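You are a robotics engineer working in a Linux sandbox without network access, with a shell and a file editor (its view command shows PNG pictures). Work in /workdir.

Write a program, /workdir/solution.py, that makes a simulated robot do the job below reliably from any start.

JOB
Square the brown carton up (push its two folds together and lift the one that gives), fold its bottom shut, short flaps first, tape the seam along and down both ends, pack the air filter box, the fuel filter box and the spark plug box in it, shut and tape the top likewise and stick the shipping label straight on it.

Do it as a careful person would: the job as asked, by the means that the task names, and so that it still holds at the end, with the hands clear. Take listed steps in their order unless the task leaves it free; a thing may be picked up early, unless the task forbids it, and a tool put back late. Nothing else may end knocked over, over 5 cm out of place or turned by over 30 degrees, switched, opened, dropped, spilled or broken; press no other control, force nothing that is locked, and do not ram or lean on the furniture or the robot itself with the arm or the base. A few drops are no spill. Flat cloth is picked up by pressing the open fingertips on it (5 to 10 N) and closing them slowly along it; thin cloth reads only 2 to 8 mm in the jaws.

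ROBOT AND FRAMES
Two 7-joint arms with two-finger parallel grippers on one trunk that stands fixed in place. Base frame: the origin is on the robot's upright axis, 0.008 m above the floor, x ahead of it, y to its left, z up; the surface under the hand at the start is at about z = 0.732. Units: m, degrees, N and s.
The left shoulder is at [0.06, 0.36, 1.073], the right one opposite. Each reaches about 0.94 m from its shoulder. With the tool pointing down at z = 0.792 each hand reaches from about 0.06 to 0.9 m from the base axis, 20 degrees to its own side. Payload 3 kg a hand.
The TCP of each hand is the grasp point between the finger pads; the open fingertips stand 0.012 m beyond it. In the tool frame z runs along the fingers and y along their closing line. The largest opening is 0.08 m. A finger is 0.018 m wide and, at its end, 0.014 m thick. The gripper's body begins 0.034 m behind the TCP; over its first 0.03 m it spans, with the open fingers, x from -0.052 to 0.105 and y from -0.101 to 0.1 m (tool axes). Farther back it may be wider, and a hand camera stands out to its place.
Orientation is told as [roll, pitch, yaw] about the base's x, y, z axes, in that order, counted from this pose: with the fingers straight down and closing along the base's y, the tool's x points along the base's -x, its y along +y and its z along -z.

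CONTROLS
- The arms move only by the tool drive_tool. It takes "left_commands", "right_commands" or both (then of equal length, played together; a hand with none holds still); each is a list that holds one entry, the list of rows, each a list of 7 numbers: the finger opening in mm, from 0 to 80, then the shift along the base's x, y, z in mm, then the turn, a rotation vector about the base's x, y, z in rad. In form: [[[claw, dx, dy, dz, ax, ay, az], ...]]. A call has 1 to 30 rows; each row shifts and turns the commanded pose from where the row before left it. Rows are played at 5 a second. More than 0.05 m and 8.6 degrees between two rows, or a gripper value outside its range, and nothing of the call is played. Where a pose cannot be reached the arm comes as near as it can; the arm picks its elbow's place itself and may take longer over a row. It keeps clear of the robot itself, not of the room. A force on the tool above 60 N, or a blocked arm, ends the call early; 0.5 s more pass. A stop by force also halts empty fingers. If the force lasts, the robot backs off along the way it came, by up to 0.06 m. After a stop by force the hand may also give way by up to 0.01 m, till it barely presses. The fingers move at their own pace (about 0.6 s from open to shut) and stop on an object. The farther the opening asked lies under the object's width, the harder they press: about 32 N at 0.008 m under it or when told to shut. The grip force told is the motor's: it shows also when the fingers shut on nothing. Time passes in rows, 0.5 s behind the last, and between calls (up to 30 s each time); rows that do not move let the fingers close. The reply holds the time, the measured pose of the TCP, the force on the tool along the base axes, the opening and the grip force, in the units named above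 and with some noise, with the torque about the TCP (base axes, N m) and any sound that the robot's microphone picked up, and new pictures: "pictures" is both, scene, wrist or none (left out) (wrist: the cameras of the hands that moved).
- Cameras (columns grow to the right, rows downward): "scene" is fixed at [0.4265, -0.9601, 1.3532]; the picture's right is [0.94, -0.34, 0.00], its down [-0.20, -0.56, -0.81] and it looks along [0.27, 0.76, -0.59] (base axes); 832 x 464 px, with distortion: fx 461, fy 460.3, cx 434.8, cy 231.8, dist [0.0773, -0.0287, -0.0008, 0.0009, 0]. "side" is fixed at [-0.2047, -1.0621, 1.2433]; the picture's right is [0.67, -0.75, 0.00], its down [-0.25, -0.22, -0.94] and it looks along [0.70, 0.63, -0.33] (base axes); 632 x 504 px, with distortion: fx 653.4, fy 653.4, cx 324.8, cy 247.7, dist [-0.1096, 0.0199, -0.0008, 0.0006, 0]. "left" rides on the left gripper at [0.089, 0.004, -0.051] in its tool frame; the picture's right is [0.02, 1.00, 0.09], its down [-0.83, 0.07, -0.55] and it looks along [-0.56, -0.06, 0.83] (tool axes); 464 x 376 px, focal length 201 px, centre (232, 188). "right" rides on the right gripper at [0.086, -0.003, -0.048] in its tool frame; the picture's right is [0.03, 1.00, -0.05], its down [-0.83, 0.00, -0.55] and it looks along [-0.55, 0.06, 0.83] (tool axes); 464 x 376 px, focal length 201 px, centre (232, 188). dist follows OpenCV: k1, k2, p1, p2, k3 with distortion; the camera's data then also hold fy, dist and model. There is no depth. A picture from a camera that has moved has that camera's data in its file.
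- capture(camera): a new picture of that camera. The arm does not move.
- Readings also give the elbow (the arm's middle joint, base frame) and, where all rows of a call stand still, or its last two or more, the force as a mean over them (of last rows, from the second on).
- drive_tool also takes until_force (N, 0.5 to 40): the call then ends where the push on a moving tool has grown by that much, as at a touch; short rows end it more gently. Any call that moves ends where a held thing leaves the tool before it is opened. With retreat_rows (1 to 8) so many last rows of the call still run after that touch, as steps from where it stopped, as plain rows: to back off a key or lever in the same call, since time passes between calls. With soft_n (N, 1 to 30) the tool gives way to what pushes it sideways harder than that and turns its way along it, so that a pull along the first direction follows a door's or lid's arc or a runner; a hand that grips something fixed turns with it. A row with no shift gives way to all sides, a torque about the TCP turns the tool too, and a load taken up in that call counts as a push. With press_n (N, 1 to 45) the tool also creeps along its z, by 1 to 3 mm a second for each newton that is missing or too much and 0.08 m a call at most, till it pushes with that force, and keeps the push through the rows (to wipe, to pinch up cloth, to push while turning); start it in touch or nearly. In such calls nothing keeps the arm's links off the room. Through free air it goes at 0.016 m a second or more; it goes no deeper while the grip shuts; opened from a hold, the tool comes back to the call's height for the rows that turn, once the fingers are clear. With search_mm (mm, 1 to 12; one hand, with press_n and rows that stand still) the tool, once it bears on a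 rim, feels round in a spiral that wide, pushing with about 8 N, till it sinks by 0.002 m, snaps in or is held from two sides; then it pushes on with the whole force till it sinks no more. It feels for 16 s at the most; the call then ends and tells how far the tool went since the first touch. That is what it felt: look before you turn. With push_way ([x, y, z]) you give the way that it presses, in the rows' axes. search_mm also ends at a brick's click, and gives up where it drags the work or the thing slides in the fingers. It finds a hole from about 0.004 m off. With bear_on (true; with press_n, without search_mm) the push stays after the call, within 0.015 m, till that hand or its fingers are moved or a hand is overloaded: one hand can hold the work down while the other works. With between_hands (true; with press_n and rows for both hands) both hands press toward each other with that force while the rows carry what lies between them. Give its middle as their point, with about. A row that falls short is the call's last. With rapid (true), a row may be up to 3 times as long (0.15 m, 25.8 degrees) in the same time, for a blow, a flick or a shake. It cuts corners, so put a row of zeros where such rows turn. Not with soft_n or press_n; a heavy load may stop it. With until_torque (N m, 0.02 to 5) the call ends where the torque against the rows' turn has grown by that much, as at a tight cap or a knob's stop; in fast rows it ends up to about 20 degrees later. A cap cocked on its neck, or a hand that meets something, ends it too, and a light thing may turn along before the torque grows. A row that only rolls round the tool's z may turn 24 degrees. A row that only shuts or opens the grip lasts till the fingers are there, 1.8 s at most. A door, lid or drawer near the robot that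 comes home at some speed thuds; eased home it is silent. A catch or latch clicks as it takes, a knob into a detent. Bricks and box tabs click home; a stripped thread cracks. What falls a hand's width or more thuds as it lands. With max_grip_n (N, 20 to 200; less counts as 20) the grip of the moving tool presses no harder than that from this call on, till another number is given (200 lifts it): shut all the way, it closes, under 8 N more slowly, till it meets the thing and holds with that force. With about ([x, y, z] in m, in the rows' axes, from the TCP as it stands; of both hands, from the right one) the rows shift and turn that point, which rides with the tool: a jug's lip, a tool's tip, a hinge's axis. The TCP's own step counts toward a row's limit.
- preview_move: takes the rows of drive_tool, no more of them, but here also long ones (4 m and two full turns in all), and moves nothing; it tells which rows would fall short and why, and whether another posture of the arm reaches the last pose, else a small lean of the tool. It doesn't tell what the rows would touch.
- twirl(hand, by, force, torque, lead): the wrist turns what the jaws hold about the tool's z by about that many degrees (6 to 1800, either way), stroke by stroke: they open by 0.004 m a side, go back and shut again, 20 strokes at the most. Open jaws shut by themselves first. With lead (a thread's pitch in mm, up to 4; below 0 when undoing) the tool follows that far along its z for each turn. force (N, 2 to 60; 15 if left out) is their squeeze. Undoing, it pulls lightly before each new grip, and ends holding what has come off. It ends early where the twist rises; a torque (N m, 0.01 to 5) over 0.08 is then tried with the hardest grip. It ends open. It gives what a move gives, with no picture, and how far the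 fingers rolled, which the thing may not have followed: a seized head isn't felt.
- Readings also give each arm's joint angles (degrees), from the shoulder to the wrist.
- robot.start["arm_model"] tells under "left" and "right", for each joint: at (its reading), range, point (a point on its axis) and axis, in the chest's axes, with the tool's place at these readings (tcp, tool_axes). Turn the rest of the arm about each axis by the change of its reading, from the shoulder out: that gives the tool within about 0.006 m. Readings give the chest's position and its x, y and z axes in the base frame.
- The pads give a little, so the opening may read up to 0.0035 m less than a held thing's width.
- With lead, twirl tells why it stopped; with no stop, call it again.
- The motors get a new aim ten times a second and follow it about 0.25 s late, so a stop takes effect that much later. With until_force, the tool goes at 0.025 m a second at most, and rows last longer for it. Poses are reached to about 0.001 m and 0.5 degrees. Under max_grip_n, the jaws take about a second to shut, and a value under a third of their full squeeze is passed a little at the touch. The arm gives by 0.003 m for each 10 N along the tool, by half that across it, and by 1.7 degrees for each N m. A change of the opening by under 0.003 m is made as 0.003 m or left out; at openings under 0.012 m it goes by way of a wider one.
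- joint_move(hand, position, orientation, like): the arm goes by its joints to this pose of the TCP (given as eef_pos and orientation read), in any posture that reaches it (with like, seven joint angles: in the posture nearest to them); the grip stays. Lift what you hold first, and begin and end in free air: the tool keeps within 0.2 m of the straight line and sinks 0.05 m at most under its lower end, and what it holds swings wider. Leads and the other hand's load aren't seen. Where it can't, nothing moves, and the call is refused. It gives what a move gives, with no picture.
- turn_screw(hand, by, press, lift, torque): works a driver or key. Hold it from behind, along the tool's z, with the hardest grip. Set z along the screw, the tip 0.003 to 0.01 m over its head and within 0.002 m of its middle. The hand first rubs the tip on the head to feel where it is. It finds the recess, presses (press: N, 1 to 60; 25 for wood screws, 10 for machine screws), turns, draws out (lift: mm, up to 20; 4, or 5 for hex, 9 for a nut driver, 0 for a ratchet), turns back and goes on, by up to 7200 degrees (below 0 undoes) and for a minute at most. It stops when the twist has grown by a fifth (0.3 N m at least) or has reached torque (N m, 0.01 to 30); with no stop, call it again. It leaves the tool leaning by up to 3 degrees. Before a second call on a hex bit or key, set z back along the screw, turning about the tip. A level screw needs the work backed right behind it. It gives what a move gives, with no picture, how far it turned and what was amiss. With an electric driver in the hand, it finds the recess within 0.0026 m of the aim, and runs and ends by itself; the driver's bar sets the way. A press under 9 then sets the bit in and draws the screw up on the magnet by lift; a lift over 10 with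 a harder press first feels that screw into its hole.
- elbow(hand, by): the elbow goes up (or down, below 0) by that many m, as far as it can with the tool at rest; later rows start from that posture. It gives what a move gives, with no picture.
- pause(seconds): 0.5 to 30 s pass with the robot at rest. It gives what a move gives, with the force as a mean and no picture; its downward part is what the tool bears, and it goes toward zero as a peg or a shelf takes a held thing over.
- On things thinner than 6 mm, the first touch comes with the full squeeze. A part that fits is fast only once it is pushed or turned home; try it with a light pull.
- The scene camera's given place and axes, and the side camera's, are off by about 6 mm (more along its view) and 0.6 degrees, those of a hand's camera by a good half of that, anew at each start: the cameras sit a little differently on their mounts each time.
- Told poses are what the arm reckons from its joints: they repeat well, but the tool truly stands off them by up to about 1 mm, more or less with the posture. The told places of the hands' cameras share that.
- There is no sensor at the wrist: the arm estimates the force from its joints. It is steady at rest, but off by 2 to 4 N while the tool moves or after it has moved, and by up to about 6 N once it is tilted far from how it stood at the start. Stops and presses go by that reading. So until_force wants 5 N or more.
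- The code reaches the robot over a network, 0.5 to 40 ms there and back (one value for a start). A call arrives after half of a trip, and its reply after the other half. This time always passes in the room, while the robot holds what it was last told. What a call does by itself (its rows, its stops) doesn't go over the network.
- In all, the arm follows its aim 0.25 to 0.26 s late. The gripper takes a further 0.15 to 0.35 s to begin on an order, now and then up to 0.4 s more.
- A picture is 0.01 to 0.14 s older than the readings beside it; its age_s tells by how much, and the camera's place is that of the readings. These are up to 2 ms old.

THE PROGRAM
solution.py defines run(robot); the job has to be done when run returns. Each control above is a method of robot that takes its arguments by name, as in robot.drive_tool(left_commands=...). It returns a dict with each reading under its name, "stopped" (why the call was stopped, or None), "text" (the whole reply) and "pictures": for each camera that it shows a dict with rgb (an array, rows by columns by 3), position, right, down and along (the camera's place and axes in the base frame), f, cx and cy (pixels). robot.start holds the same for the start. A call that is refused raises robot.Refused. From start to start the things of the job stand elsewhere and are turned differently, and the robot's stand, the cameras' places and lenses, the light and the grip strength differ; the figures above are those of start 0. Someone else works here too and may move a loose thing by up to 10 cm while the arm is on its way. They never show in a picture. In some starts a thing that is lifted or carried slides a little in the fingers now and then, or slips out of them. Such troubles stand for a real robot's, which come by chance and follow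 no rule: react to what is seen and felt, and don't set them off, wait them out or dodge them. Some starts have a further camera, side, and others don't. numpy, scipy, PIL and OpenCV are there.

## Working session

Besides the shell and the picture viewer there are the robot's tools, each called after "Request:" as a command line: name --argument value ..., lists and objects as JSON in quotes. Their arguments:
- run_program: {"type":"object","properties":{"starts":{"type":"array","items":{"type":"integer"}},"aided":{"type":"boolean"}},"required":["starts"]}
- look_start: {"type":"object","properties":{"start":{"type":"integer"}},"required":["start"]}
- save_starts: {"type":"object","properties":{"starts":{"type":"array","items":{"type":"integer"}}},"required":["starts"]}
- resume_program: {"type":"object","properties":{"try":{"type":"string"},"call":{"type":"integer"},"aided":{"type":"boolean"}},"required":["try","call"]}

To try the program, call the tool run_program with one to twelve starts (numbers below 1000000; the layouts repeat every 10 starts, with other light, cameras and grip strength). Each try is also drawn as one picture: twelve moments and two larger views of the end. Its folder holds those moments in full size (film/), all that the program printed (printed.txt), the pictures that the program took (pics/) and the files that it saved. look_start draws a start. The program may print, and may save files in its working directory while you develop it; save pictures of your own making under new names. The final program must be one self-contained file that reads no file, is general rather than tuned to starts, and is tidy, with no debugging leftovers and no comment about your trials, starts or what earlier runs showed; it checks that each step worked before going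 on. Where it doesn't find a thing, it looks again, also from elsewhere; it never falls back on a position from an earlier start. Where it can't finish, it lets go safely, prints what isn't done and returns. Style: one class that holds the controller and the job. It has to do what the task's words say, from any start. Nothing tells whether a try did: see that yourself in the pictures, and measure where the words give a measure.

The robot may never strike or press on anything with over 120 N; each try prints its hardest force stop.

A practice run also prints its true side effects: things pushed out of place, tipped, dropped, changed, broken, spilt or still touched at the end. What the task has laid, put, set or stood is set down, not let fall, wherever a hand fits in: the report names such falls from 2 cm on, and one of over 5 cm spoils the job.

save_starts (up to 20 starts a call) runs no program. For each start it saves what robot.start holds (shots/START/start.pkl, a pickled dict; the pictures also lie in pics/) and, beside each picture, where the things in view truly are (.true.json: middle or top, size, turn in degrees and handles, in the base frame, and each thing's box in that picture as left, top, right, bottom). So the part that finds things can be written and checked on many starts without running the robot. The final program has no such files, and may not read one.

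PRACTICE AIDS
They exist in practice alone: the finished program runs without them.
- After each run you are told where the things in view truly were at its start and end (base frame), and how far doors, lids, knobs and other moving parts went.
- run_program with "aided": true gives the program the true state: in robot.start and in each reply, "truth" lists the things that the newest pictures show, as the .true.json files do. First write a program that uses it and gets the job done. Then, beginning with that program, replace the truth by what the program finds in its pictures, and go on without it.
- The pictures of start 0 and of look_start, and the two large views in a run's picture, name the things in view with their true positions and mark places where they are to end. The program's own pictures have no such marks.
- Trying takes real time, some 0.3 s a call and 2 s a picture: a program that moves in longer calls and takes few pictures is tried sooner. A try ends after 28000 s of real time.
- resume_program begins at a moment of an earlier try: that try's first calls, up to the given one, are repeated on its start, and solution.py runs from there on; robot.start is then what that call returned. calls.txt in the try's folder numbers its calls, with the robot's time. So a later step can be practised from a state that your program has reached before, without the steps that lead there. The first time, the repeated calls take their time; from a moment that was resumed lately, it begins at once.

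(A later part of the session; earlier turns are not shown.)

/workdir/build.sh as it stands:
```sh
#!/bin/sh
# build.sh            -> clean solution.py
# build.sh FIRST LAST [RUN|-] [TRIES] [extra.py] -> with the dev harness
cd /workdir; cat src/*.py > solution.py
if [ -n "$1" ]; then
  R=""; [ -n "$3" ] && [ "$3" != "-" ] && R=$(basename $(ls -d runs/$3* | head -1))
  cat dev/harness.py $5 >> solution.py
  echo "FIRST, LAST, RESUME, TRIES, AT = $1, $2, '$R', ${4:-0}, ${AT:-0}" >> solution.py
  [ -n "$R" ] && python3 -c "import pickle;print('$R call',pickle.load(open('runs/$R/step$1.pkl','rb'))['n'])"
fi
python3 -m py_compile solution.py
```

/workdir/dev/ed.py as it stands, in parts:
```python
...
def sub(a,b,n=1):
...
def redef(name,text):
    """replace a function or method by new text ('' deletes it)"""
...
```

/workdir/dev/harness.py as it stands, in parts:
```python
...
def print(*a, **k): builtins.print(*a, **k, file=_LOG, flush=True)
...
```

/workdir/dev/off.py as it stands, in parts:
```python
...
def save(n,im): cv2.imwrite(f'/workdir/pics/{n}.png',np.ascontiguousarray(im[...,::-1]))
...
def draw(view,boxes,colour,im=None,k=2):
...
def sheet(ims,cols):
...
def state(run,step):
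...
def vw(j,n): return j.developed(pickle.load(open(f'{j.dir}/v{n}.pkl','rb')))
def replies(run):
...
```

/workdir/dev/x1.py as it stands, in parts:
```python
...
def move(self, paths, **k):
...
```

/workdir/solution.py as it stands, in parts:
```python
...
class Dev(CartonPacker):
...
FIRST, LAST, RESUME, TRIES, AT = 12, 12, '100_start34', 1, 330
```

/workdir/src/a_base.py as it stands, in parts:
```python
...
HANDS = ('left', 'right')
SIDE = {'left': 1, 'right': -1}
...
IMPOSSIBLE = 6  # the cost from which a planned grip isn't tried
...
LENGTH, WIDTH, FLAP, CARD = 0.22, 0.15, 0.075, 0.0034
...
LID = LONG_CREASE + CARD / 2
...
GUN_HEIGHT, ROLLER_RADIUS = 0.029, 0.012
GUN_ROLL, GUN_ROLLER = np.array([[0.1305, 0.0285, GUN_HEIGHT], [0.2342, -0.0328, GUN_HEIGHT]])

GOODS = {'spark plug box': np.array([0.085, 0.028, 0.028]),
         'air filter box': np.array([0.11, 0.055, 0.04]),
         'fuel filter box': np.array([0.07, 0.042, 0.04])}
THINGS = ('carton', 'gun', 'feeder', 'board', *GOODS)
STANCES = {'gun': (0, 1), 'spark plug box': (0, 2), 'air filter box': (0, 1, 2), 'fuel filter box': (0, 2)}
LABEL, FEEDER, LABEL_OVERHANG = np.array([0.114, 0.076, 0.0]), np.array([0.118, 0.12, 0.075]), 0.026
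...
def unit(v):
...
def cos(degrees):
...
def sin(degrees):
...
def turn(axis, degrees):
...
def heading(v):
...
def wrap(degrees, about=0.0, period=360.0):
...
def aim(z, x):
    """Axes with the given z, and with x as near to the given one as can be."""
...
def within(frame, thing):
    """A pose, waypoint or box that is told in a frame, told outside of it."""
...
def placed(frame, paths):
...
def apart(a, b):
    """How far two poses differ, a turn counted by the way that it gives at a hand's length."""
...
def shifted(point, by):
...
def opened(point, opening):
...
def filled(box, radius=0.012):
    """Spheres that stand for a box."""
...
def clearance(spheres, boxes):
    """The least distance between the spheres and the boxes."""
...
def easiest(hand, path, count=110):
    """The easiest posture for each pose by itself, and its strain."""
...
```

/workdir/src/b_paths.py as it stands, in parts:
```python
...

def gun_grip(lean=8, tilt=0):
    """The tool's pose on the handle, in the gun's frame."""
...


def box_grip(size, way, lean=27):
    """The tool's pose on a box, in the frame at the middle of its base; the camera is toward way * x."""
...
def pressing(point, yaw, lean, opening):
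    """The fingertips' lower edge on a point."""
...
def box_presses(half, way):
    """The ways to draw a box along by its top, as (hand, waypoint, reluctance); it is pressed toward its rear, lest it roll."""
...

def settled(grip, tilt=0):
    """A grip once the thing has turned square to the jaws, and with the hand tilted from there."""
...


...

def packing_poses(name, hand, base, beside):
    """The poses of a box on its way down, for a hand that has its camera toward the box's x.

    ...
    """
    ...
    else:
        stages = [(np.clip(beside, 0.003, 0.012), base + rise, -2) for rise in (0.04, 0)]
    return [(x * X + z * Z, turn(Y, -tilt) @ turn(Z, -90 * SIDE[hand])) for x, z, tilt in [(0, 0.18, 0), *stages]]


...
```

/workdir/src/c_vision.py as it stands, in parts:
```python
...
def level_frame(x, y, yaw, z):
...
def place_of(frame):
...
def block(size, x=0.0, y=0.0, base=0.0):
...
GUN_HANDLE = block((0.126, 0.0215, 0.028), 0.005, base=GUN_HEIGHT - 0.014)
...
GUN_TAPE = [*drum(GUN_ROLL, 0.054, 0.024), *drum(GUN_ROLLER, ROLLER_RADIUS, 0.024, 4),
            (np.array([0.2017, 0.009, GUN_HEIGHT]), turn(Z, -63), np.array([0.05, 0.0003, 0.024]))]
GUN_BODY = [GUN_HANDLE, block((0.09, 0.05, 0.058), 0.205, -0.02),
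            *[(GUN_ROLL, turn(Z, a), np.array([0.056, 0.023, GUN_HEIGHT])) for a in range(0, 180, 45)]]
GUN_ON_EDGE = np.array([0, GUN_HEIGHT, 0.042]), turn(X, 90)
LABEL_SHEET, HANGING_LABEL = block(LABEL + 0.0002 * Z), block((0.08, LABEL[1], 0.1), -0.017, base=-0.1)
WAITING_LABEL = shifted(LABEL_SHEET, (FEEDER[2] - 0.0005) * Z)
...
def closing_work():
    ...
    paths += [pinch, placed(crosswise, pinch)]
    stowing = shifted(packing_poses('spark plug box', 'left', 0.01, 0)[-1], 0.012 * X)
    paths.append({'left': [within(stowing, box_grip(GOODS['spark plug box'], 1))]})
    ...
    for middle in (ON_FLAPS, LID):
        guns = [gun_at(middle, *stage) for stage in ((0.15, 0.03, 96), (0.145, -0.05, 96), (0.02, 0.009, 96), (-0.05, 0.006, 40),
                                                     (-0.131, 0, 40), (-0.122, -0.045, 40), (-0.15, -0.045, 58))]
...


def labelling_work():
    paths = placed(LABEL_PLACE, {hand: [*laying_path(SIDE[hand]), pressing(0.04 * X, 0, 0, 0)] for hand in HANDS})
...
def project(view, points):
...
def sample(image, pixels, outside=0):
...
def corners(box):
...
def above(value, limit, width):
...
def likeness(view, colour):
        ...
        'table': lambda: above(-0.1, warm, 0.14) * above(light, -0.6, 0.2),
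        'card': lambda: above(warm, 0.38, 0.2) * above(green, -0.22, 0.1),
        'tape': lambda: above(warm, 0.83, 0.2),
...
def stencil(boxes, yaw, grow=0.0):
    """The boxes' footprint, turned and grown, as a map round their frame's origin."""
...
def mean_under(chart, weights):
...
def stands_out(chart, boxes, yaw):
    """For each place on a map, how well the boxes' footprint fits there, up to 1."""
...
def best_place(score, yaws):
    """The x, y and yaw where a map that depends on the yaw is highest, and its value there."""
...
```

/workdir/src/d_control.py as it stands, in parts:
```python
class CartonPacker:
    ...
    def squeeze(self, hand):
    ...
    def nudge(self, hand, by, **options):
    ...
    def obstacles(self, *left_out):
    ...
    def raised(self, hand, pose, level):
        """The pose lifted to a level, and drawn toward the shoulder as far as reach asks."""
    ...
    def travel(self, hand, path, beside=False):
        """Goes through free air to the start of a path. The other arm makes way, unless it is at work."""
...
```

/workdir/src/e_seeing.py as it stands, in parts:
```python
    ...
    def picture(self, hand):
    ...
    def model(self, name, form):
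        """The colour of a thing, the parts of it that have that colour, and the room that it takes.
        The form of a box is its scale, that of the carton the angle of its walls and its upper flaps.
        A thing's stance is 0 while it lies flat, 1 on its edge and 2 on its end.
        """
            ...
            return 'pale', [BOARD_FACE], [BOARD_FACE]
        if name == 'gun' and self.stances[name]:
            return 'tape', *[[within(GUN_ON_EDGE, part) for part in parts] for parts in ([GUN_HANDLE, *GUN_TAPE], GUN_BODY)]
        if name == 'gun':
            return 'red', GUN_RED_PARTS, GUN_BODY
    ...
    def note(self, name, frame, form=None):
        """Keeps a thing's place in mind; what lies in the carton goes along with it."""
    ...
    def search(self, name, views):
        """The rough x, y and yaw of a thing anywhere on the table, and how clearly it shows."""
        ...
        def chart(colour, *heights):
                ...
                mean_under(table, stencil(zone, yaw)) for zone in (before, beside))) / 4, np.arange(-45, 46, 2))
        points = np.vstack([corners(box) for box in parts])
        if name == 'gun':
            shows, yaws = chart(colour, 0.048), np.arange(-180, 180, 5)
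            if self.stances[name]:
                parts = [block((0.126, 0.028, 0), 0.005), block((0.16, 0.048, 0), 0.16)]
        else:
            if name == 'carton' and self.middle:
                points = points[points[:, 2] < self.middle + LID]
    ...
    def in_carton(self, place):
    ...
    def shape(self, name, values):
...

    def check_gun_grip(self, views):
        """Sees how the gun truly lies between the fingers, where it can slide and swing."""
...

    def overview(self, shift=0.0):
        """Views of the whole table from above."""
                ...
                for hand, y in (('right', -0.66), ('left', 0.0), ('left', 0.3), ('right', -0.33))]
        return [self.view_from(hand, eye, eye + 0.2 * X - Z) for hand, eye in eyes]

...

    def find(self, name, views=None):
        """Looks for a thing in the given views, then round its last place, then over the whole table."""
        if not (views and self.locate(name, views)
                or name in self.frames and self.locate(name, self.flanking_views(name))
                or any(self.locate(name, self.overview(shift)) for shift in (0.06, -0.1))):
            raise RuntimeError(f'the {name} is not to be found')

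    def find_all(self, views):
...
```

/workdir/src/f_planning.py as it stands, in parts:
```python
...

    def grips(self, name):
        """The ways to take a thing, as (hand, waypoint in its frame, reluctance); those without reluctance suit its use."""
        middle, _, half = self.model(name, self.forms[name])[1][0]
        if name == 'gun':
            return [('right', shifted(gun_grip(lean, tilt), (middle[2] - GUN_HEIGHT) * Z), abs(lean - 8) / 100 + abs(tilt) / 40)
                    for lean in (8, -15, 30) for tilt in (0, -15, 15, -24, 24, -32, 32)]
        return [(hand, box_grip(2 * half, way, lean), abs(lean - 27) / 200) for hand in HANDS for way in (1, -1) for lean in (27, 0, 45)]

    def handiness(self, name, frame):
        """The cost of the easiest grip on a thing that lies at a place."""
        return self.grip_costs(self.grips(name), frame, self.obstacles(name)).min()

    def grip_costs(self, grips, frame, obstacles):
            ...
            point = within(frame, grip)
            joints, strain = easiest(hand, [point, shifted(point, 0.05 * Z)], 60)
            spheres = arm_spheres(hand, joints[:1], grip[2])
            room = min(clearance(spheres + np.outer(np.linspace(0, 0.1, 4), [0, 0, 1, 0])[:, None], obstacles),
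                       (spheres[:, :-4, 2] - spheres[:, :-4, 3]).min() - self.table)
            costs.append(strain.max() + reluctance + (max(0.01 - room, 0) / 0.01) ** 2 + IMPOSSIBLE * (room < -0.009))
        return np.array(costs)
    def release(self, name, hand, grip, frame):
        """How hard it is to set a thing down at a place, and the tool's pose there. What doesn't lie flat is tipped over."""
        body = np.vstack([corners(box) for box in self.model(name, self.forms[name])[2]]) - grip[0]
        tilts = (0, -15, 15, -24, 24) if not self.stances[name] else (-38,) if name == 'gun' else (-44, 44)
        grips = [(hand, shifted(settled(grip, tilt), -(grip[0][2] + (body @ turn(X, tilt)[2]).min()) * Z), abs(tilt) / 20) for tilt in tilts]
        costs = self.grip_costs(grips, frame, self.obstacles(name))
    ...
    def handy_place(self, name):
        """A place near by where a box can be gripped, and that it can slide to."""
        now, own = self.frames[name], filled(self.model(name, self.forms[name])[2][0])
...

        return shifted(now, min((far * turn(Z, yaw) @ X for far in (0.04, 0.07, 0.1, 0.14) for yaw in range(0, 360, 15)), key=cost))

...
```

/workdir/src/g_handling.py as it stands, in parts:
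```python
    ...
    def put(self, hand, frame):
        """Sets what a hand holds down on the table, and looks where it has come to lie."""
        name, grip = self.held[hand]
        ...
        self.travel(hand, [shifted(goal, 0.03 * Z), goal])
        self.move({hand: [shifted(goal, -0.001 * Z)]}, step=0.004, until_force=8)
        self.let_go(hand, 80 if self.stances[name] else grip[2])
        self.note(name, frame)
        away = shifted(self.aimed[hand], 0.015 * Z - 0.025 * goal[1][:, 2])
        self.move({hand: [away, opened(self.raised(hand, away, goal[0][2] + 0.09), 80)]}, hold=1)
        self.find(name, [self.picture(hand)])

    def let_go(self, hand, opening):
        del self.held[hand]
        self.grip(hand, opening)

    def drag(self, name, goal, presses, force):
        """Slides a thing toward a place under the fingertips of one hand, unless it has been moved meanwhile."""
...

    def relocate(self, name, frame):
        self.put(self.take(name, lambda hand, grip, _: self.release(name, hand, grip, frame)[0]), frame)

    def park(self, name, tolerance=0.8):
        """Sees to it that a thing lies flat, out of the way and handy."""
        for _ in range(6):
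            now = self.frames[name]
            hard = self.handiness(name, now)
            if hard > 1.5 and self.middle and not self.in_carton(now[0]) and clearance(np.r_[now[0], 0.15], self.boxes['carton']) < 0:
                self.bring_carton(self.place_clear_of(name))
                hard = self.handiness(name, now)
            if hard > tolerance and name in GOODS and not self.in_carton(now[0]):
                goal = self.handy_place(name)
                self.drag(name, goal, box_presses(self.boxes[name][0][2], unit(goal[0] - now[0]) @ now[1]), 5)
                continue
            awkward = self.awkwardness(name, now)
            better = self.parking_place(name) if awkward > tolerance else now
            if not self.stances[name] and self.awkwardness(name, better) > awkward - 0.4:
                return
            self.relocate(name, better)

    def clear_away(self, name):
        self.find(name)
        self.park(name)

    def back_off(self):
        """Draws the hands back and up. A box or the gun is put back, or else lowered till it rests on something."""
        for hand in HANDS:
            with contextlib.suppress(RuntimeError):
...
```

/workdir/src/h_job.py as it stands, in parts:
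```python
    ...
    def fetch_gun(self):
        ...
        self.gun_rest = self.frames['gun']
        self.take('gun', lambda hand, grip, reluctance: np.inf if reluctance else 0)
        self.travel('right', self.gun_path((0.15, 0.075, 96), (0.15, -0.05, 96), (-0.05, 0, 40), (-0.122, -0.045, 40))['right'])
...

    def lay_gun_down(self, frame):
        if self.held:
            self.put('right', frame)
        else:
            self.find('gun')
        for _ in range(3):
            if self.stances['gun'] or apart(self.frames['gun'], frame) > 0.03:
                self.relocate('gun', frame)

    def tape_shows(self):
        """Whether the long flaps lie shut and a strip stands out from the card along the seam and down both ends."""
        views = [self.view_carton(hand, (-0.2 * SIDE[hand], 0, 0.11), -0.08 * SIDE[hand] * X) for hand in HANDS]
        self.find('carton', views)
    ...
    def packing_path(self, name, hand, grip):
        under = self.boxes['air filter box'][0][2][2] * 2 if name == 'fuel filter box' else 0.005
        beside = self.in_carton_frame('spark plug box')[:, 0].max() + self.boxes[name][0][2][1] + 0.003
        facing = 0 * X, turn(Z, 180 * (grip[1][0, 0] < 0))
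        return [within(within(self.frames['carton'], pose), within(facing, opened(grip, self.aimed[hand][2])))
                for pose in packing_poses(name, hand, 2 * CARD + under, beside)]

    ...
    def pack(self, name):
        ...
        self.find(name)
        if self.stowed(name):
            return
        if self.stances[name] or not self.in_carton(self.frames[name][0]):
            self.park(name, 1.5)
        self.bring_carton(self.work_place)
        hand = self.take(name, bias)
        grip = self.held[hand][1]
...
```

```bash
cd /workdir && cat > /tmp/e.py <<'E'
exec(open('dev/ed.py').read())
# --- gun stances and grip
sub('''[0.2342, -0.0328, GUN_HEIGHT]])
''','''[0.2342, -0.0328, GUN_HEIGHT]])
# The ways it can lie, by its handle's height, slope and roll: flat, on its edge, upside down and on its roll.
GUN_STANCES = (GUN_HEIGHT, 0, 0), (0.042, 0, 90), (0.024, 0, 180), (0.032, 22, -90)
UPSIDE_DOWN = 2
''')
sub("STANCES = {'gun': (0, 1),", "STANCES = {'gun': (0, 1, 2, 3),")
redef('gun_grip','''
def gun_lying(height, slope, roll=0):
    """The gun's pose, from the table under the handle's middle."""
    axes = turn(Y, -slope) @ turn(X, roll)
    return height * Z - GUN_HEIGHT * axes[:, 2], axes


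def gun_grip(lean=8, tilt=0, along=0.052):
    """The tool's pose on the handle, in the gun's frame; near the head its weight turns it least in the fingers."""
    return along * X + GUN_HEIGHT * Z, turn(X, tilt) @ aim(sin(lean) * X - cos(lean) * Z, -X), 60 - abs(tilt) / 2


def flipping_path(end=-0.04, length=0.292):
    """The upturned gun is lifted by its handle's end till it hangs, swung through under the hand, and laid on its other side."""
    stages = [(0, GUN_STANCES[UPSIDE_DOWN][0], 8), *[(0, length + 0.03, lean) for lean in (8, 75, 0)]]
    stages += [(length * sin(angle), length * cos(angle), 0) for angle in np.linspace(0, 84, 8)]
    return [((end + x) * X + z * Z, gun_grip(lean)[1], 0) for x, z, lean in stages]
''')
sub("GUN_ON_EDGE = np.array([0, GUN_HEIGHT, 0.042]), turn(X, 90)\n","")
sub('''        if name == 'gun' and self.stances[name]:
            return 'tape', *[[within(GUN_ON_EDGE, part) for part in parts] for parts in ([GUN_HANDLE, *GUN_TAPE], GUN_BODY)]''',
'''        if name == 'gun' and self.stances[name]:
            pose = gun_lying(*GUN_STANCES[self.stances[name]])
            return 'tape', *[[within(pose, part) for part in parts] for parts in ([GUN_HANDLE, *GUN_TAPE], GUN_BODY)]''')
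sub("A thing's stance is 0 while it lies flat, 1 on its edge and 2 on its end.","A thing's stance is 0 while it lies flat; that of a box is 1 on its edge and 2 on its end.")
sub('''            shows, yaws = chart(colour, 0.048), np.arange(-180, 180, 5)
            if self.stances[name]:
''','''            shows, yaws = chart(colour, 0.048), np.arange(-180, 180, 5)
            if self.stances[name] % 2:
''')
redef('grips','''
    def grips(self, name):
        """The ways to take a thing, as (hand, waypoint in its frame, reluctance); those without reluctance suit its use."""
        if name == 'gun':
            height, slope, roll = GUN_STANCES[self.stances[name]]
            handle = within(gun_lying(height, slope), (-0.04 * abs(sin(roll)) * X, np.eye(3)))
            return [('right', within(handle, gun_grip(lean, tilt)), abs(lean - 8) / 100 + abs(tilt) / 40)
                    for lean in (8, -15, 30) for tilt in (0, -15, 15, -24, 24, -32, 32)]
        size = 2 * self.model(name, self.forms[name])[1][0][2]
        return [(hand, box_grip(size, way, lean), abs(lean - 27) / 200) for hand in HANDS for way in (1, -1) for lean in (27, 0, 45)]
''')
sub("def gun_grip(lean=8, tilt=0, along=0.052):","def gun_grip(lean=8, tilt=0):")
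sub("return along * X + GUN_HEIGHT * Z, turn(X, tilt)","return 0.052 * X + GUN_HEIGHT * Z, turn(X, tilt)")
sub('''        """How hard it is to set a thing down at a place, and the tool's pose there. What doesn't lie flat is tipped over."""''',
    '''        """How hard it is to set a thing down at a place, and the tool's pose there. What stands on an edge or end is tipped over."""''')
sub('''        tilts = (0, -15, 15, -24, 24) if not self.stances[name] else (-38,) if name == 'gun' else (-44, 44)
''','''        tipping = {1: (-38,), 3: (38,)} if name == 'gun' else dict.fromkeys((1, 2), (-44, 44))
        tilts = tipping.get(self.stances[name], (0, -15, 15, -24, 24))
''')
sub("((0.15, 0.03, 96), (0.145, -0.05, 96)","((0.153, 0.08, 96), (0.145, -0.05, 96)")
sub('''def labelling_work():''','''def flipping_work():
    return {'right': flipping_path()}, filled(block((0.34, 0.17, 0.06), 0.1)), block((0.42, 0.17, 0), 0.06)


def labelling_work():''')
# --- take
redef('take','''
    def reach_for(self, name, choose):
        """Sets the open fingers round a thing, by the grip that choose() gives for it as it lies. Returns the hand and the grip."""
        doubted = None
        for _ in range(6):
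            hand, grip = choose()
            planned, stance = within(self.frames[name], grip), self.stances[name]
            self.travel(hand, [opened(self.raised(hand, planned, planned[0][2] + 0.09), 80), planned])
            self.find(name, [self.picture(hand)])
            goal = within(self.frames[name], grip)
            if apart(goal, planned) > 0.025 or apart(goal, self.aimed[hand]) > 0.16 or stance != self.stances[name]:
                continue
            self.move({hand: [shifted(goal, 0.03 * Z)]})
            if self.move({hand: [goal]}, until_force=10):
                raise RuntimeError(f'the fingers met something over the {name}')
            if doubted and apart(doubted, goal) < 0.005 or not self.has_moved(name, self.picture(hand)):
                return hand, grip
            doubted = goal
            self.nudge(hand, 0.05 * Z, slack=0.05)
        raise RuntimeError(f'the {name} does not stay where it is seen')

    def take(self, name, choose):
        """Grips a thing and lifts it. Returns the hand."""
        hand, grip = self.reach_for(name, choose)
        _, axes, half = self.model(name, self.forms[name])[1][0]
        width = 2000 * np.abs(axes[1]) @ half
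        if name in GOODS:
            self.grip_gently(hand, width)
        else:
            self.grip(hand, 0)
        if self.squeeze(hand) < 1 or not 0.6 * width < 1000 * self.gap(hand) < width + 22:
            raise RuntimeError(f'the fingers missed the {name}')
        self.held[hand] = name, settled(grip)
        self.homes.setdefault(name, self.frames[name])
        self.nudge(hand, 0.025 * Z, step=0.01)
        return hand

    def best_grip(self, name, bias):
        """The easiest hand and grip for a thing; a bias adds to the cost of each way to take it."""
        grips = self.grips(name)
        costs = self.grip_costs(grips, self.frames[name], self.obstacles(name)) + [bias(*grip) for grip in grips]
        if costs.min() > IMPOSSIBLE:
            raise RuntimeError(f'the {name} cannot be got at')
        return grips[costs.argmin()][:2]
''')
sub('''        self.move({hand: [shifted(goal, -0.001 * Z)]}, step=0.004, until_force=8)
        self.let_go(hand, 80 if self.stances[name] else grip[2])
        self.note(name, frame)
        away = shifted(self.aimed[hand], 0.015 * Z - 0.025 * goal[1][:, 2])
        self.move({hand: [away, opened(self.raised(hand, away, goal[0][2] + 0.09), 80)]}, hold=1)
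        self.find(name, [self.picture(hand)])
''','''        self.move({hand: [shifted(goal, -0.001 * Z)]}, step=0.004, until_force=8)
        self.leave(hand, frame)

    def leave(self, hand, frame):
        """Lets go of a thing that has been set down at a place, and looks where it has come to lie."""
        name, grip = self.held[hand]
        self.let_go(hand, 80 if self.stances[name] else grip[2])
        self.note(name, frame)
        away = shifted(self.aimed[hand], 0.015 * Z - 0.025 * self.aimed[hand][1][:, 2])
        self.move({hand: [away, opened(self.raised(hand, away, away[0][2] + 0.05), 80)]}, hold=1)
        self.find(name, [self.picture(hand)])
''')
sub('''"""Sets what a hand holds down on the table, and looks where it has come to lie."""''','''"""Sets what a hand holds down on the table."""''')
redef('relocate','''
    def relocate(self, name, frame):
        def bias(hand, grip, _):
            return self.release(name, hand, grip, frame)[0]

        self.put(self.take(name, lambda: self.best_grip(name, bias)), frame)

    def flip_gun(self):
        """Turns the upturned gun over, at a place with room for that, in a loose grip that lets it swing."""
        now, work = self.frames['gun'], flipping_work()

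        def reluctance(place):
            frame = level_frame(*place, self.table)
            room = clearance(self.burden(frame, *work)[1], self.obstacles('gun'))
            return apart(now, frame) + 0.3 * (apart(now, frame) > 0.001) + (max(0.03 - room, 0) / 0.015) ** 2

        self.boxes['gun'] = []
        places = itertools.product((0.6, 0.7, 0.8), np.arange(-0.75, -0.2, 0.1), range(0, 360, 30))
        place = self.best_place_for(work, [place_of(now), *places], reluctance)
        self.note('gun', now)
        if apart(now, place) > 0.001:
            self.relocate('gun', place)
        path = flipping_path()
        self.take('gun', lambda: ('right', opened(path[0], 60)))
        self.move(placed(self.frames['gun'], {'right': path[1:]}), step=0.015, swing=5, max_grip_n=20, slack=0.04)
        self.stances['gun'] = 0
        self.leave('right', within(self.frames['gun'], ((path[0][0] + path[-1][0]) * X, turn(Z, 180))))
''')
sub('''                self.drag(name, goal, box_presses(self.boxes[name][0][2], unit(goal[0] - now[0]) @ now[1]), 5)
                continue
''','''                self.drag(name, goal, box_presses(self.boxes[name][0][2], unit(goal[0] - now[0]) @ now[1]), 5)
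                continue
            if name == 'gun' and self.stances[name] == UPSIDE_DOWN:
                self.flip_gun()
                continue
''')
sub("self.take('gun', lambda hand, grip, reluctance: np.inf if reluctance else 0)","self.take('gun', lambda: self.best_grip('gun', lambda hand, grip, reluctance: np.inf if reluctance else 0))")
sub('''        for _ in range(3):
            if self.stances['gun'] or apart(self.frames['gun'], frame) > 0.03:
                self.relocate('gun', frame)''','''        for _ in range(3):
            if self.stances['gun'] == UPSIDE_DOWN:
                self.flip_gun()
            if self.stances['gun'] or apart(self.frames['gun'], frame) > 0.03:
                self.relocate('gun', frame)''')
# --- pack
sub('''        if self.stowed(name):
            return
        if self.stances[name] or not self.in_carton(self.frames[name][0]):
            self.park(name, 1.5)
        self.bring_carton(self.work_place)
        hand = self.take(name, bias)''','''        if self.stowed(name) and self.handiness(name, self.frames[name]) > IMPOSSIBLE:
            return
        if self.stances[name] or not self.in_carton(self.frames[name][0]):
            self.park(name, 1.5)
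        self.bring_carton(self.work_place)
        hand = self.take(name, lambda: self.best_grip(name, bias))''')
sub('''        beside = self.in_carton_frame('spark plug box')[:, 0].max() + self.boxes[name][0][2][1] + 0.003
''','')
sub("packing_poses(name, hand, 2 * CARD + under, beside)","packing_poses(name, hand, 2 * CARD + under)")
sub("def packing_poses(name, hand, base, beside):","def packing_poses(name, hand, base):")
sub("packing_poses('spark plug box', 'left', 0.01, 0)","packing_poses('spark plug box', 'left', 0.01)")
sub("stages = [(np.clip(beside, 0.003, 0.012), base + rise, -2) for rise in (0.04, 0)]","stages = [(0.015, base + rise, 7) for rise in (0.04, 0)]")
# --- find in the carton
sub('''    def find(self, name, views=None):
        """Looks for a thing in the given views, then round its last place, then over the whole table."""
        if not (views and self.locate(name, views)
                or name in self.frames and self.locate(name, self.flanking_views(name))
                or any(self.locate(name, self.overview(shift)) for shift in (0.06, -0.1))):
            raise RuntimeError(f'the {name} is not to be found')
''','''    def further_views(self, name):
        """Sets of views for a search: round a thing's last place, into the open carton, and over the whole table."""
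        if name in self.frames:
            yield self.flanking_views(name)
        if name in GOODS and self.middle == LID:
            yield [self.view_carton(hand, (-0.02, 0.04 * SIDE[hand], 0.2), -0.1 * Z) for hand in HANDS]
        for shift in (0.06, -0.1):
            yield self.overview(shift)

    def find(self, name, views=None):
        if not (views and self.locate(name, views) or any(self.locate(name, more) for more in self.further_views(name))):
            raise RuntimeError(f'the {name} is not to be found')
''')
E
python3 /tmp/e.py; cat > /tmp/t.py <<'E'
exec(open('dev/off.py').read())
j=state('100_start35',9); ims=[]
for ns in ([259,262],[264,266,268,270],[272,274,276,278]):
    V=[vw(j,n) for n in ns]
    for st in range(4):
        j.stances['gun']=st; p,s=j.search('gun',V); f=j.fit('gun',V,p); print(st,np.round(p,3),round(s,2),round(f[0],2),f[2])
        if st==2: ims+=[draw(v,j.shape('gun',f[2]),'tape',k=1) for v in V[-1:]]
save('o',sheet(ims,3))
E
python3 /tmp/t.py
```

```text
0 [  1.     -0.196 -45.   ] 0.24 0.31 [  0.995  -0.212 -27.519]
1 [  1.004  -0.248 130.   ] 0.25 0.12 [  1.015  -0.238 130.855]
2 [  1.16   -0.408 115.   ] 0.24 0.11 [  1.157  -0.414 121.019]
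3 [  1.004  -0.248 130.   ] 0.25 0.16 [  1.011  -0.246 134.746]
0 [  0.972  -0.136 -90.   ] 0.36 0.13 [  0.962  -0.13  -84.925]
1 [  0.808  -0.208 -15.   ] 0.31 0.11 [  0.818  -0.22  -10.778]
2 [ 0.776 -0.204 50.   ] 0.31 0.03 [ 0.766 -0.214 53.075]
3 [  0.808  -0.208 -15.   ] 0.31 0.08 [  0.819  -0.21  -22.251]
0 [  0.908  -0.132 -65.   ] 0.22 0.09 [  0.911  -0.126 -64.693]
1 [ 0.716 -0.152  5.   ] 0.25 0.06 [ 0.721 -0.149  1.608]
2 [   0.664    0.536 -135.   ] 0.25 0.0 [   0.664    0.536 -135.   ]
3 [ 0.716 -0.152  5.   ] 0.25 0.05 [ 0.731 -0.174 11.386]
```

View /workdir/pics/o.png

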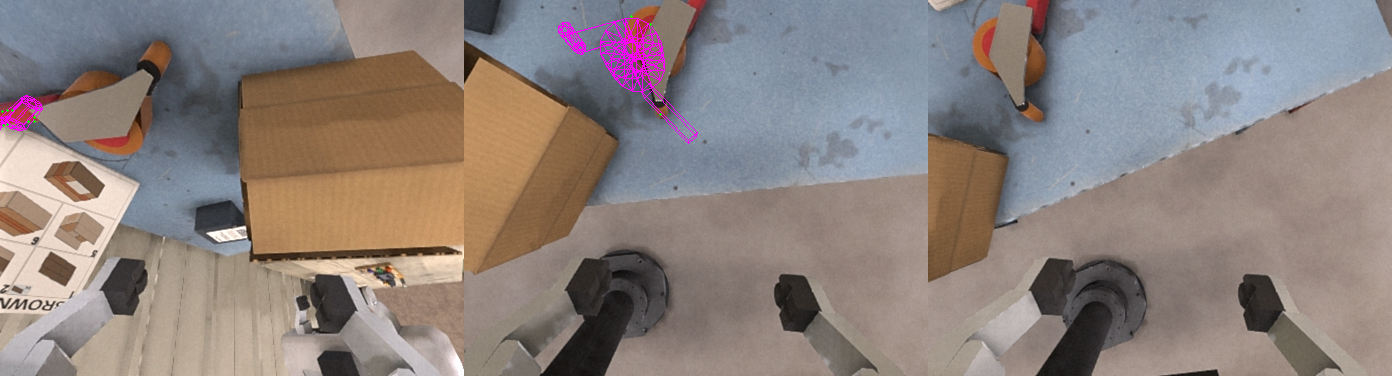

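```bash
cd /workdir && cat > /tmp/t.py <<'E'
exec(open('dev/off.py').read())
j=state('100_start35',9); R=replies('100_start35')
ts=[(n,t) for n in range(256,340) if not isinstance(R[n],str) for t in R[n].get('truth',()) if 'gun' in t['name']]
print(ts[0],[n for n,_ in ts][:12]); print(place_of(j.frames['board']),j.table)
t=ts[0][1]; h=np.array(t['handles'][0]); yaw=wrap(t['yaw'],heading(np.array(t['centre'])-h),180); F=level_frame(*h[:2],yaw,j.table); print(place_of(F))
ims=[]
for n in (259,262,270,278):
    v=vw(j,n); G=np.stack(np.meshgrid(np.arange(-0.08,0.3,0.001),np.arange(0.08,-0.11,-0.001),[0.056]),-1)[:,:,0]
    im=sample(v['smooth'],project(v,F[0]+G@F[1].T)).astype(np.uint8); im[::20,::20]=255; im[80,::4]=0; im[::4,80]=0; ims.append(im)
save('o',cv2.resize(sheet(ims,2),None,fx=1.5,fy=1.5))
E
python3 /tmp/t.py
```

```text
(256, {'name': 'red tape gun', 'centre': [0.927, -0.187, 0.767], 'size': [0.307, 0.125, 0.058], 'yaw': 162.0, 'tilt': 176, 'foot_top_z': [0.727, 0.808], 'handles': [[1.011, -0.233, 0.761]]}) [256]
[ 1.067 -0.208 10.903] 0.7394999999999999
[  1.011  -0.233 162.   ]
```

View /workdir/pics/o.png

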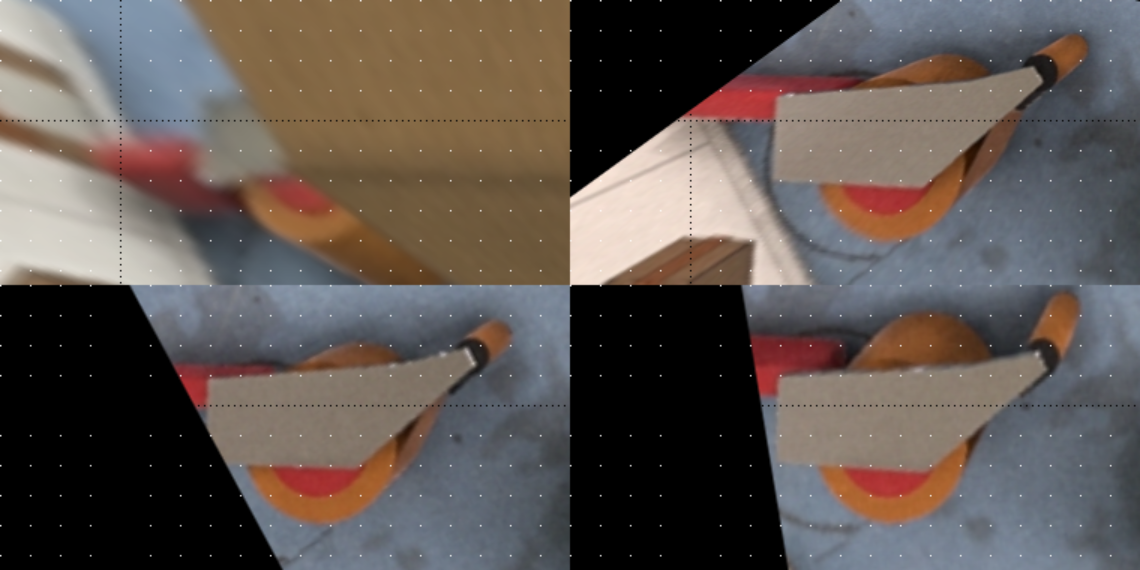

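```bash
cd /workdir && cat > /tmp/e.py <<'E'
exec(open('dev/ed.py').read())
sub("(0.024, 0, 180)","(0.022, 4, 180)")
sub('''GUN_BODY = [''','''GUN_PLATE = [block((0.102, 0.06, 0.003), 0.108, 0.011), (np.array([0.187, -0.004, 0.002]), turn(Z, -27), np.array([0.05, 0.015, 0.002]))]
GUN_BODY = [''')
sub("""return 'tape', *[[within(pose, part) for part in parts] for parts in ([GUN_HANDLE, *GUN_TAPE], GUN_BODY)]""",
    """return 'any', *[[within(pose, part) for part in parts] for parts in ([GUN_HANDLE, *GUN_TAPE, *GUN_PLATE], GUN_BODY)]""")
sub("""        'card': lambda""","""        'any': lambda: above(warm, -0.1, 0.14),
        'card': lambda""")
sub('''        points = np.vstack([corners(box) for box in parts])
        if name == 'gun':
            shows, yaws = chart(colour, 0.048), np.arange(-180, 180, 5)
            if self.stances[name] % 2:
                parts = [block((0.126, 0.028, 0), 0.005), block((0.16, 0.048, 0), 0.16)]
        else:
''','''        if name == 'gun' and self.stances[name]:
            red, rest = chart('red', parts[0][0][2] + 0.008), chart(colour, 0.05)
            head = [block((0.1, 0.048, 0), 0.13, parts[1][0][1])]
            return best_place(lambda yaw: on_table * np.minimum(stands_out(red, [block((0.12, 0.026, 0))], yaw),
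                                                                mean_under(rest, stencil(head, yaw))), np.arange(-180, 180, 5))
        if name == 'gun':
            shows, yaws = chart(colour, 0.048), np.arange(-180, 180, 5)
        else:
            points = np.vstack([corners(box) for box in parts])
''')
sub('''            handle = within(gun_lying(height, slope), (-0.04 * abs(sin(roll)) * X, np.eye(3)))
            return [('right', within(handle, gun_grip(lean, tilt)), abs(lean - 8) / 100 + abs(tilt) / 40)
                    for lean in (8, -15, 30) for tilt in (0, -15, 15, -24, 24, -32, 32)]''',
'''            handle = within(gun_lying(height, slope), (-0.035 * bool(roll) * X, np.eye(3)))
            return [('right', within(handle, gun_grip(lean, tilt, way)), abs(lean - 8) / 100 + abs(tilt) / 40)
                    for lean, way in ((8, -1), (-20, -1), (30, -1), (25, 1)) for tilt in (0, -15, 15, -24, 24, -32, 32)]''')
sub("def gun_grip(lean=8, tilt=0):","def gun_grip(lean=8, tilt=0, way=-1):")
sub("turn(X, tilt) @ aim(sin(lean) * X - cos(lean) * Z, -X), 60","turn(X, tilt) @ aim(sin(lean) * X - cos(lean) * Z, way * X), 60")
sub('''    def overview(self, shift=0.0):''','''    def overview(self, shift=0.0, ahead=0.2):''')
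sub("eye + 0.2 * X - Z)","eye + ahead * X - Z)")
sub('''        for shift in (0.06, -0.1):
            yield self.overview(shift)''','''        yield self.overview(0.04, 0.45)
        yield self.overview(-0.1)''')
sub('''            joints, strain = easiest(hand, [point, shifted(point, 0.05 * Z)], 60)
            spheres =''','''            joints, strain = easiest(hand, [point, shifted(point, 0.05 * Z)], 60)
            if np.isinf(strain.max()):
                costs.append(np.inf)
                continue
            spheres =''')
sub('''def settled(grip, tilt=0):''','''def gun_presses(stance):
    """The ways to draw the gun along by its roll."""
    top = within(gun_lying(*GUN_STANCES[stance]), (GUN_ROLL, np.eye(3)))[0] + (0.054 if stance % 2 else GUN_HEIGHT) * Z
    return [('right', pressing(top, yaw, lean, 20), lean / 100) for yaw in range(0, 360, 15) for lean in (0, 20, 32)]


def settled(grip, tilt=0):''')
sub('''            if hard > tolerance and name in GOODS and not self.in_carton(now[0]):
                goal = self.handy_place(name)
                self.drag(name, goal, box_presses(self.boxes[name][0][2], unit(goal[0] - now[0]) @ now[1]), 5)
                continue
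            if name == 'gun' and self.stances[name] == UPSIDE_DOWN:
                self.flip_gun()
                continue
            awkward = self.awkwardness(name, now)
            better = self.parking_place(name) if awkward > tolerance else now
            if not self.stances[name] and self.awkwardness(name, better) > awkward - 0.4:
                return
            self.relocate(name, better)
''','''            if hard > tolerance and name in GOODS and not self.in_carton(now[0]):
                goal = self.handy_place(name)
                self.drag(name, goal, box_presses(self.boxes[name][0][2], unit(goal[0] - now[0]) @ now[1]), 5)
            elif hard > 3 and name == 'gun':
                self.drag(name, self.handy_place(name), gun_presses(self.stances[name]), 10)
            elif name == 'gun' and self.stances[name] == UPSIDE_DOWN:
                self.flip_gun()
            else:
                awkward = self.awkwardness(name, now)
                better = self.parking_place(name) if awkward > tolerance or self.stances[name] else now
                if not self.stances[name] and self.awkwardness(name, better) > awkward - 0.4:
                    return
                self.relocate(name, better)
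''')
sub('''"""A place near by where a box can be gripped, and that it can slide to."""''','''"""A place near by where a thing can be gripped, and that it can slide to."""''')
sub("for far in (0.04, 0.07, 0.1, 0.14) for yaw","for far in (0.04, 0.07, 0.1, 0.14, 0.2) for yaw")
redef('lay_gun_down','''
    def lay_gun_down(self, frame):
        if self.held:
            self.put('right', frame)
        else:
            self.find('gun')
        for _ in range(3):
            if self.stances['gun'] or self.handiness('gun', self.frames['gun']) > IMPOSSIBLE:
                self.park('gun')
            if apart(self.frames['gun'], frame) > 0.03:
                self.relocate('gun', frame)
''')
E
python3 /tmp/e.py; cat > /tmp/t.py <<'E'
exec(open('dev/off.py').read())
j=state('100_start35',9); ims=[]
for ns in ([264,266,268,270],[272,274,276,278],[259,262]):
    V=[vw(j,n) for n in ns]
    for st in range(4):
        j.stances['gun']=st; p,s=j.search('gun',V); f=j.fit('gun',V,p); print(st,np.round(p,3),round(s,2),round(f[0],2),f[2],end='')
        f=j.fit('gun',V,[1.011,-0.233,162]); print('  from true',round(f[0],2),f[2])
j.stances['gun']=2; j.note('gun',level_frame(1.011,-0.233,162,j.table)); t=time.time()
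print(j.handiness('gun',j.frames['gun'])); g=j.handy_place('gun'); print(place_of(g),j.handiness('gun',g),time.time()-t)
print([j.grip_costs(gun_presses(2),f,j.obstacles('gun')).min() for f in (j.frames['gun'],g)])
E
python3 /tmp/t.py
```

```text
0 [  0.972  -0.136 -90.   ] 0.36 0.13 [  0.962  -0.13  -84.925]  from true 0.29 [  0.999  -0.238 157.079]
1 [  0.988  -0.248 -25.   ] 0.54 0.28 [  0.973  -0.244 -21.719]  from true 0.15 [  1.008  -0.239 158.312]
2 [  1.008  -0.236 -15.   ] 0.53 0.42 [  1.025  -0.239 -22.09 ]  from true 0.76 [  1.009  -0.234 161.868]
3 [  0.996  -0.24  -25.   ] 0.55 0.33 [  1.017  -0.247 -39.488]  from true 0.25 [  1.006  -0.239 157.996]
0 [  0.908  -0.132 -65.   ] 0.22 0.09 [  0.911  -0.126 -64.693]  from true 0.11 [  1.007  -0.238 160.042]
1 [ 0.988 -0.216 45.   ] 0.29 0.1 [ 1.004 -0.209 42.413]  from true 0.18 [  1.009  -0.229 166.028]
2 [ 0.596  0.48  70.   ] 0.25 0.07 [ 0.597  0.468 64.361]  from true 0.75 [  1.008  -0.235 161.487]
3 [  0.972  -0.244 165.   ] 0.26 0.17 [  0.982  -0.227 162.887]  from true 0.24 [  1.009  -0.23  162.452]
0 [  1.     -0.196 -45.   ] 0.24 0.31 [  0.995  -0.212 -27.519]  from true 0.21 [  1.013  -0.235 161.047]
1 [  0.656  -0.456 105.   ] 0.25 0.0 [  0.656  -0.456 105.   ]  from true 0.12 [  1.013  -0.214 168.609]
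2 [  1.024  -0.24  165.   ] 0.51 0.61 [  1.01   -0.236 160.957]  from true 0.62 [  1.01   -0.236 160.913]
3 [ 0.996 -0.232  5.   ] 0.35 0.16 [ 0.967 -0.235  4.99 ]  from true 0.16 [  0.993  -0.236 156.735]
inf
[  0.876  -0.269 162.   ] 0.28082570802871254 2.0356383323669434
[np.float64(0.3896923316964828), np.float64(3.261020929319634e-05)]
```

```bash
cd /workdir && cat > /tmp/e.py <<'E'
exec(open('dev/ed.py').read())
sub('''            red, rest = chart('red', parts[0][0][2] + 0.008), chart(colour, 0.05)
            head = [block((0.1, 0.048, 0), 0.13, parts[1][0][1])]
            return best_place(lambda yaw: on_table * np.minimum(stands_out(red, [block((0.12, 0.026, 0))], yaw),
                                                                mean_under(rest, stencil(head, yaw))), np.arange(-180, 180, 5))''',
'''            red, tape = chart('red', parts[0][0][2] + 0.008), chart('tape', 0.056)
            handle, bare_roll = [block((0.12, 0.026, 0))], [block((0.06, 0.025, 0), 0.13, 2.1 * parts[1][0][1])]
            return best_place(lambda yaw: on_table * np.minimum(stands_out(red, handle, yaw), mean_under(tape, stencil(bare_roll, yaw))),
                              np.arange(-180, 180, 5))''')
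E
python3 /tmp/e.py; python3 /tmp/t.py | grep "^2"
AT=256 ./build.sh 9 9 100_start35 2
```

```text
2 [  1.008  -0.236 165.   ] 0.53 0.77 [  1.009  -0.234 161.877]  from true 0.76 [  1.009  -0.234 161.868]
2 [  0.984  -0.24  160.   ] 0.23 0.74 [  1.008  -0.235 161.437]  from true 0.75 [  1.008  -0.235 161.487]
2 [  1.02   -0.236 160.   ] 0.47 0.62 [  1.01   -0.236 160.91 ]  from true 0.62 [  1.01   -0.236 160.913]
100_start35 call 241
```

```bash
cd /workdir && cat > dev/live.py <<'E'
def patch(self):
    self.reading = self.robot.start; self.aimed = {h: (*self.pose(h), 80) for h in HANDS}; self.n = LIVE; self.held = {}
Dev.patch = patch
E
./build.sh 9 9 100_start35 2 dev/live.py; echo "LIVE = 256" >> solution.py
```

```text
100_start35 call 241
```

Request:
resume_program --try "100_start35" --call 256 --aided true

```text
start 35: the program ran to its end; ended at 1155 s after 216 calls; force stops 0; side effects: none; picture: runs/102_start35/film.png
truly, at the start (base frame, m): brown carton middle [0.7, -0.161, 0.742], turned -59.0 degrees; air filter box middle [0.595, 0.088, 0.761], turned 113.0 degrees; brown carton inside top [0.662, -0.184, 0.818], turned -59.0 degrees; fuel filter box middle [0.834, 0.032, 0.761], turned 166.0 degrees; spark plug box middle [0.685, 0.201, 0.755], turned -113.0 degrees; shipping label middle [0.905, 0.224, 0.815], turned -95.0 degrees; brown carton left bottom flap middle [0.609, -0.174, 0.748], turned to 0.0 degrees (shut 90.0, open 0.0); brown carton front bottom flap middle [0.624, -0.207, 0.742], turned to 0.0 degrees (shut 90.0, open 0.0); label feeder middle [0.931, 0.222, 0.777], turned -95.0 degrees; brown carton back bottom flap middle [0.701, -0.335, 0.751], turned to 0.0 degrees (shut 90.0, open 0.0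); brown carton right bottom flap middle [0.723, -0.363, 0.744], turned to -0.0 degrees (shut 90.0, open 0.0); brown carton left wall middle [0.682, -0.131, 0.748], turned to 2.0 degrees (shut 90.0, open 0.0); brown carton back wall middle [0.777, -0.289, 0.751], turned to 178.0 degrees (shut 90.0, open 0.0); brown carton right wall middle [0.796, -0.319, 0.744], turned to 2.0 degrees (shut 90.0, open 0.0); brown carton left top flap middle [0.755, -0.087, 0.748], turned to 0.0 degrees (shut 90.0, open 0.0); brown carton front top flap middle [0.776, -0.115, 0.742], turned to 0.0 degrees (shut 90.0, open 0.0)
truly, at the end (base frame, m): brown carton middle [0.604, -0.078, 0.866], turned -20.0 degrees; air filter box middle [0.588, 0.336, 0.761], turned 114.0 degrees; brown carton inside top [0.631, -0.005, 0.911], turned -20.0 degrees; fuel filter box middle [0.827, 0.337, 0.761], turned 166.0 degrees; spark plug box middle [0.732, 0.311, 0.755], turned -113.0 degrees; shipping label middle [0.905, 0.224, 0.815], turned -95.0 degrees; brown carton front bottom flap middle [0.615, -0.049, 0.94], turned to 53.2 degrees (shut 90.0, open 0.0); brown carton right bottom flap middle [0.704, -0.03, 0.913], turned to 89.4 degrees (shut 90.0, open 0.0); brown carton right wall middle [0.739, -0.045, 0.866], turned to 87.4 degrees (shut 90.0, open 0.0); brown carton back bottom flap middle [0.653, 0.036, 0.94], turned to 53.1 degrees (shut 90.0, open 0.0); brown carton left bottom flap middle [0.564, 0.017, 0.91], turned to 94.3 degrees (shut 90.0, open 0.0); red tape gun middle [0.815, -0.21, 0.769], turned -157.0 degrees; brown carton front top flap middle [0.605, -0.077, 0.777], turned to 0.9 degrees (shut 90.0, open 0.0); brown carton right top flap middle [0.738, -0.045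, 0.781], turned to 0.8 degrees (shut 90.0, open 0.0); brown carton back wall middle [0.663, 0.064, 0.866], turned to 92.6 degrees (shut 90.0, open 0.0); brown carton left wall middle [0.529, 0.032, 0.866], turned to 87.4 degrees (shut 90.0, open 0.0)
truly, parts that move: brown carton left bottom flap turns from 90 (shut) to 0 (open) degrees: 0 at the start, 0 to 155 on the way, 94.3 at the end; brown carton front bottom flap turns from 90 (shut) to 0 (open) degrees: 0 at the start, -87.9 to 90.3 on the way, 53.2 at the end; brown carton back bottom flap turns from 90 (shut) to 0 (open) degrees: 0 at the start, -88.9 to 90.3 on the way, 53.1 at the end; brown carton right bottom flap turns from 90 (shut) to 0 (open) degrees: -0 at the start, -0 to 147.2 on the way, 89.4 at the end; brown carton left wall turns from 90 (shut) to 0 (open) degrees: 2 at the start, 2 to 135 on the way, 87.4 at the end; brown carton back wall turns from 90 (shut) to 0 (open) degrees: 178 at the start, 45 to 178 on the way, 92.6 at the end; brown carton right wall turns from 90 (shut) to 0 (open) degrees: 2 at the start, 2 to 135 on the way, 87.4 at the end; brown carton left top flap turns from 90 (shut) to 0 (open) degrees: 0 at the start, 0 to 0.1 on the way, 0.1 at the end
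```

```bash
cd /workdir && head -32 runs/102_start35/log.txt | cut -c1-170
```

```text
STEP 9 taping the bottom (call 256, t 571, cpu 1)
  [261] gun v[259, 261] [0.0, 0.13] NOT FOUND
  [269] gun v[263, 265, 267, 269] [0.0, 0.13, 0.79, 0.25] [  1.01   -0.233 162.058] [] true at [-1.3 -0.4 21.5] yaw -0.1
  [269] drag gun to [  0.874  -0.269 162.058]
  [271] gun v[271] [0.71, 0.68, 0.13, 0.71, 0.11] [  1.012  -0.233 163.231] [] true at [ 1.2  0.2 21.5] yaw -1.2
  [281] gun v[281] [0.04, 0.3, 0.14, 0.75, 0.09] [   0.935   -0.212 -176.622] [] true at [ 2.3 -0.2 21.5] yaw 0.6
  [281] drag gun to [   0.886   -0.261 -176.622]
  [283] gun v[283] [0.68, 0.61, 0.16, 0.72, 0.13] [   0.935   -0.211 -175.185] [] true at [ 1.8  0.5 21.5] yaw -0.8
  [292] gun v[292] [0.03, 0.21, 0.15, 0.71, 0.11] [   0.926   -0.187 -159.624] [] true at [ 1.4  0.5 21.5] yaw -1.4
  [292] drag gun to [   0.892   -0.207 -159.624]
  [294] gun v[294] [0.71, 0.55, 0.12, 0.71, 0.12] [   0.926   -0.187 -159.852] [] true at [ 1.   0.4 21.5] yaw -1.1
  [304] gun v[304] [0.76, 0.27, 0.13, 0.81, 0.12] [   0.914   -0.191 -158.56 ] [] true at [ 0.5  0.9 21.5] yaw -1.4
  [304] drag gun to [   0.876   -0.201 -158.56 ]
  [306] gun v[306] [0.74, 0.63, 0.12, 0.75, 0.14] [   0.915   -0.191 -159.019] [] true at [ 1.   0.6 21.5] yaw -1.0
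  [315] gun v[315] [0.37, 0.29, 0.2, 0.86, 0.14] [   0.909   -0.19  -157.45 ] [] true at [ 1.1  0.5 21.5] yaw -0.6
  [315] drag gun to [   0.869   -0.19  -157.45 ]
  [317] gun v[317] [0.71, 0.69, 0.14, 0.72, 0.13] [   0.91    -0.19  -156.909] [] true at [ 2.2  0.3 21.5] yaw -1.1
  [327] gun v[327] [0.09, 0.35, 0.13, 0.69, 0.12] [   0.907   -0.194 -158.84 ] [] true at [-0.6  0.1 21.5] yaw -0.2
  [327] drag gun to [   0.869   -0.204 -158.84 ]
  [329] gun v[329] [0.73, 0.67, 0.11, 0.68, 0.16] [   0.909   -0.193 -158.527] [] true at [ 1.3  0.6 21.5] yaw -0.5
  [338] gun v[338] [0.23, 0.3, 0.13, 0.79, 0.12] [   0.913   -0.195 -159.657] [] true at [ 1.2 -2.  21.5] yaw 0.7
fetch_gun: the gun cannot be got at
  [345] gun v[343, 345] [0.77, 0.13] [   0.912   -0.195 -159.422] [] true at [ 0.2 -0.9 21.5] yaw 0.4
  [345] drag gun to [   0.873   -0.205 -159.422]
  [348] gun v[348] [0.71, 1.0, 0.1, 0.74, 0.17] [ 0.926 -0.188 21.038] [] true at [-15.8  -0.7  21.5] yaw -0.0
  [348] drag gun to [ 0.752 -0.288 21.038]
fetch_gun: the gun cannot be got at
  [354] gun v[352, 354] [0.15] NOT FOUND
  [362] gun v[356, 358, 360, 362] [0.22, 0.08, 0.83, 0.22] [   0.912   -0.193 -158.996] [] true at [ 0.9  0.7 21.5] yaw -0.0
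  [362] drag gun to [   0.873   -0.203 -158.996]
  [364] gun v[364] [0.74, 1.0, 0.1, 0.74, 0.16] [ 0.926 -0.188 21.232] [] true at [-16.2  -0.7  21.5] yaw -0.2
  [364] drag gun to [ 0.753 -0.288 21.232]
```

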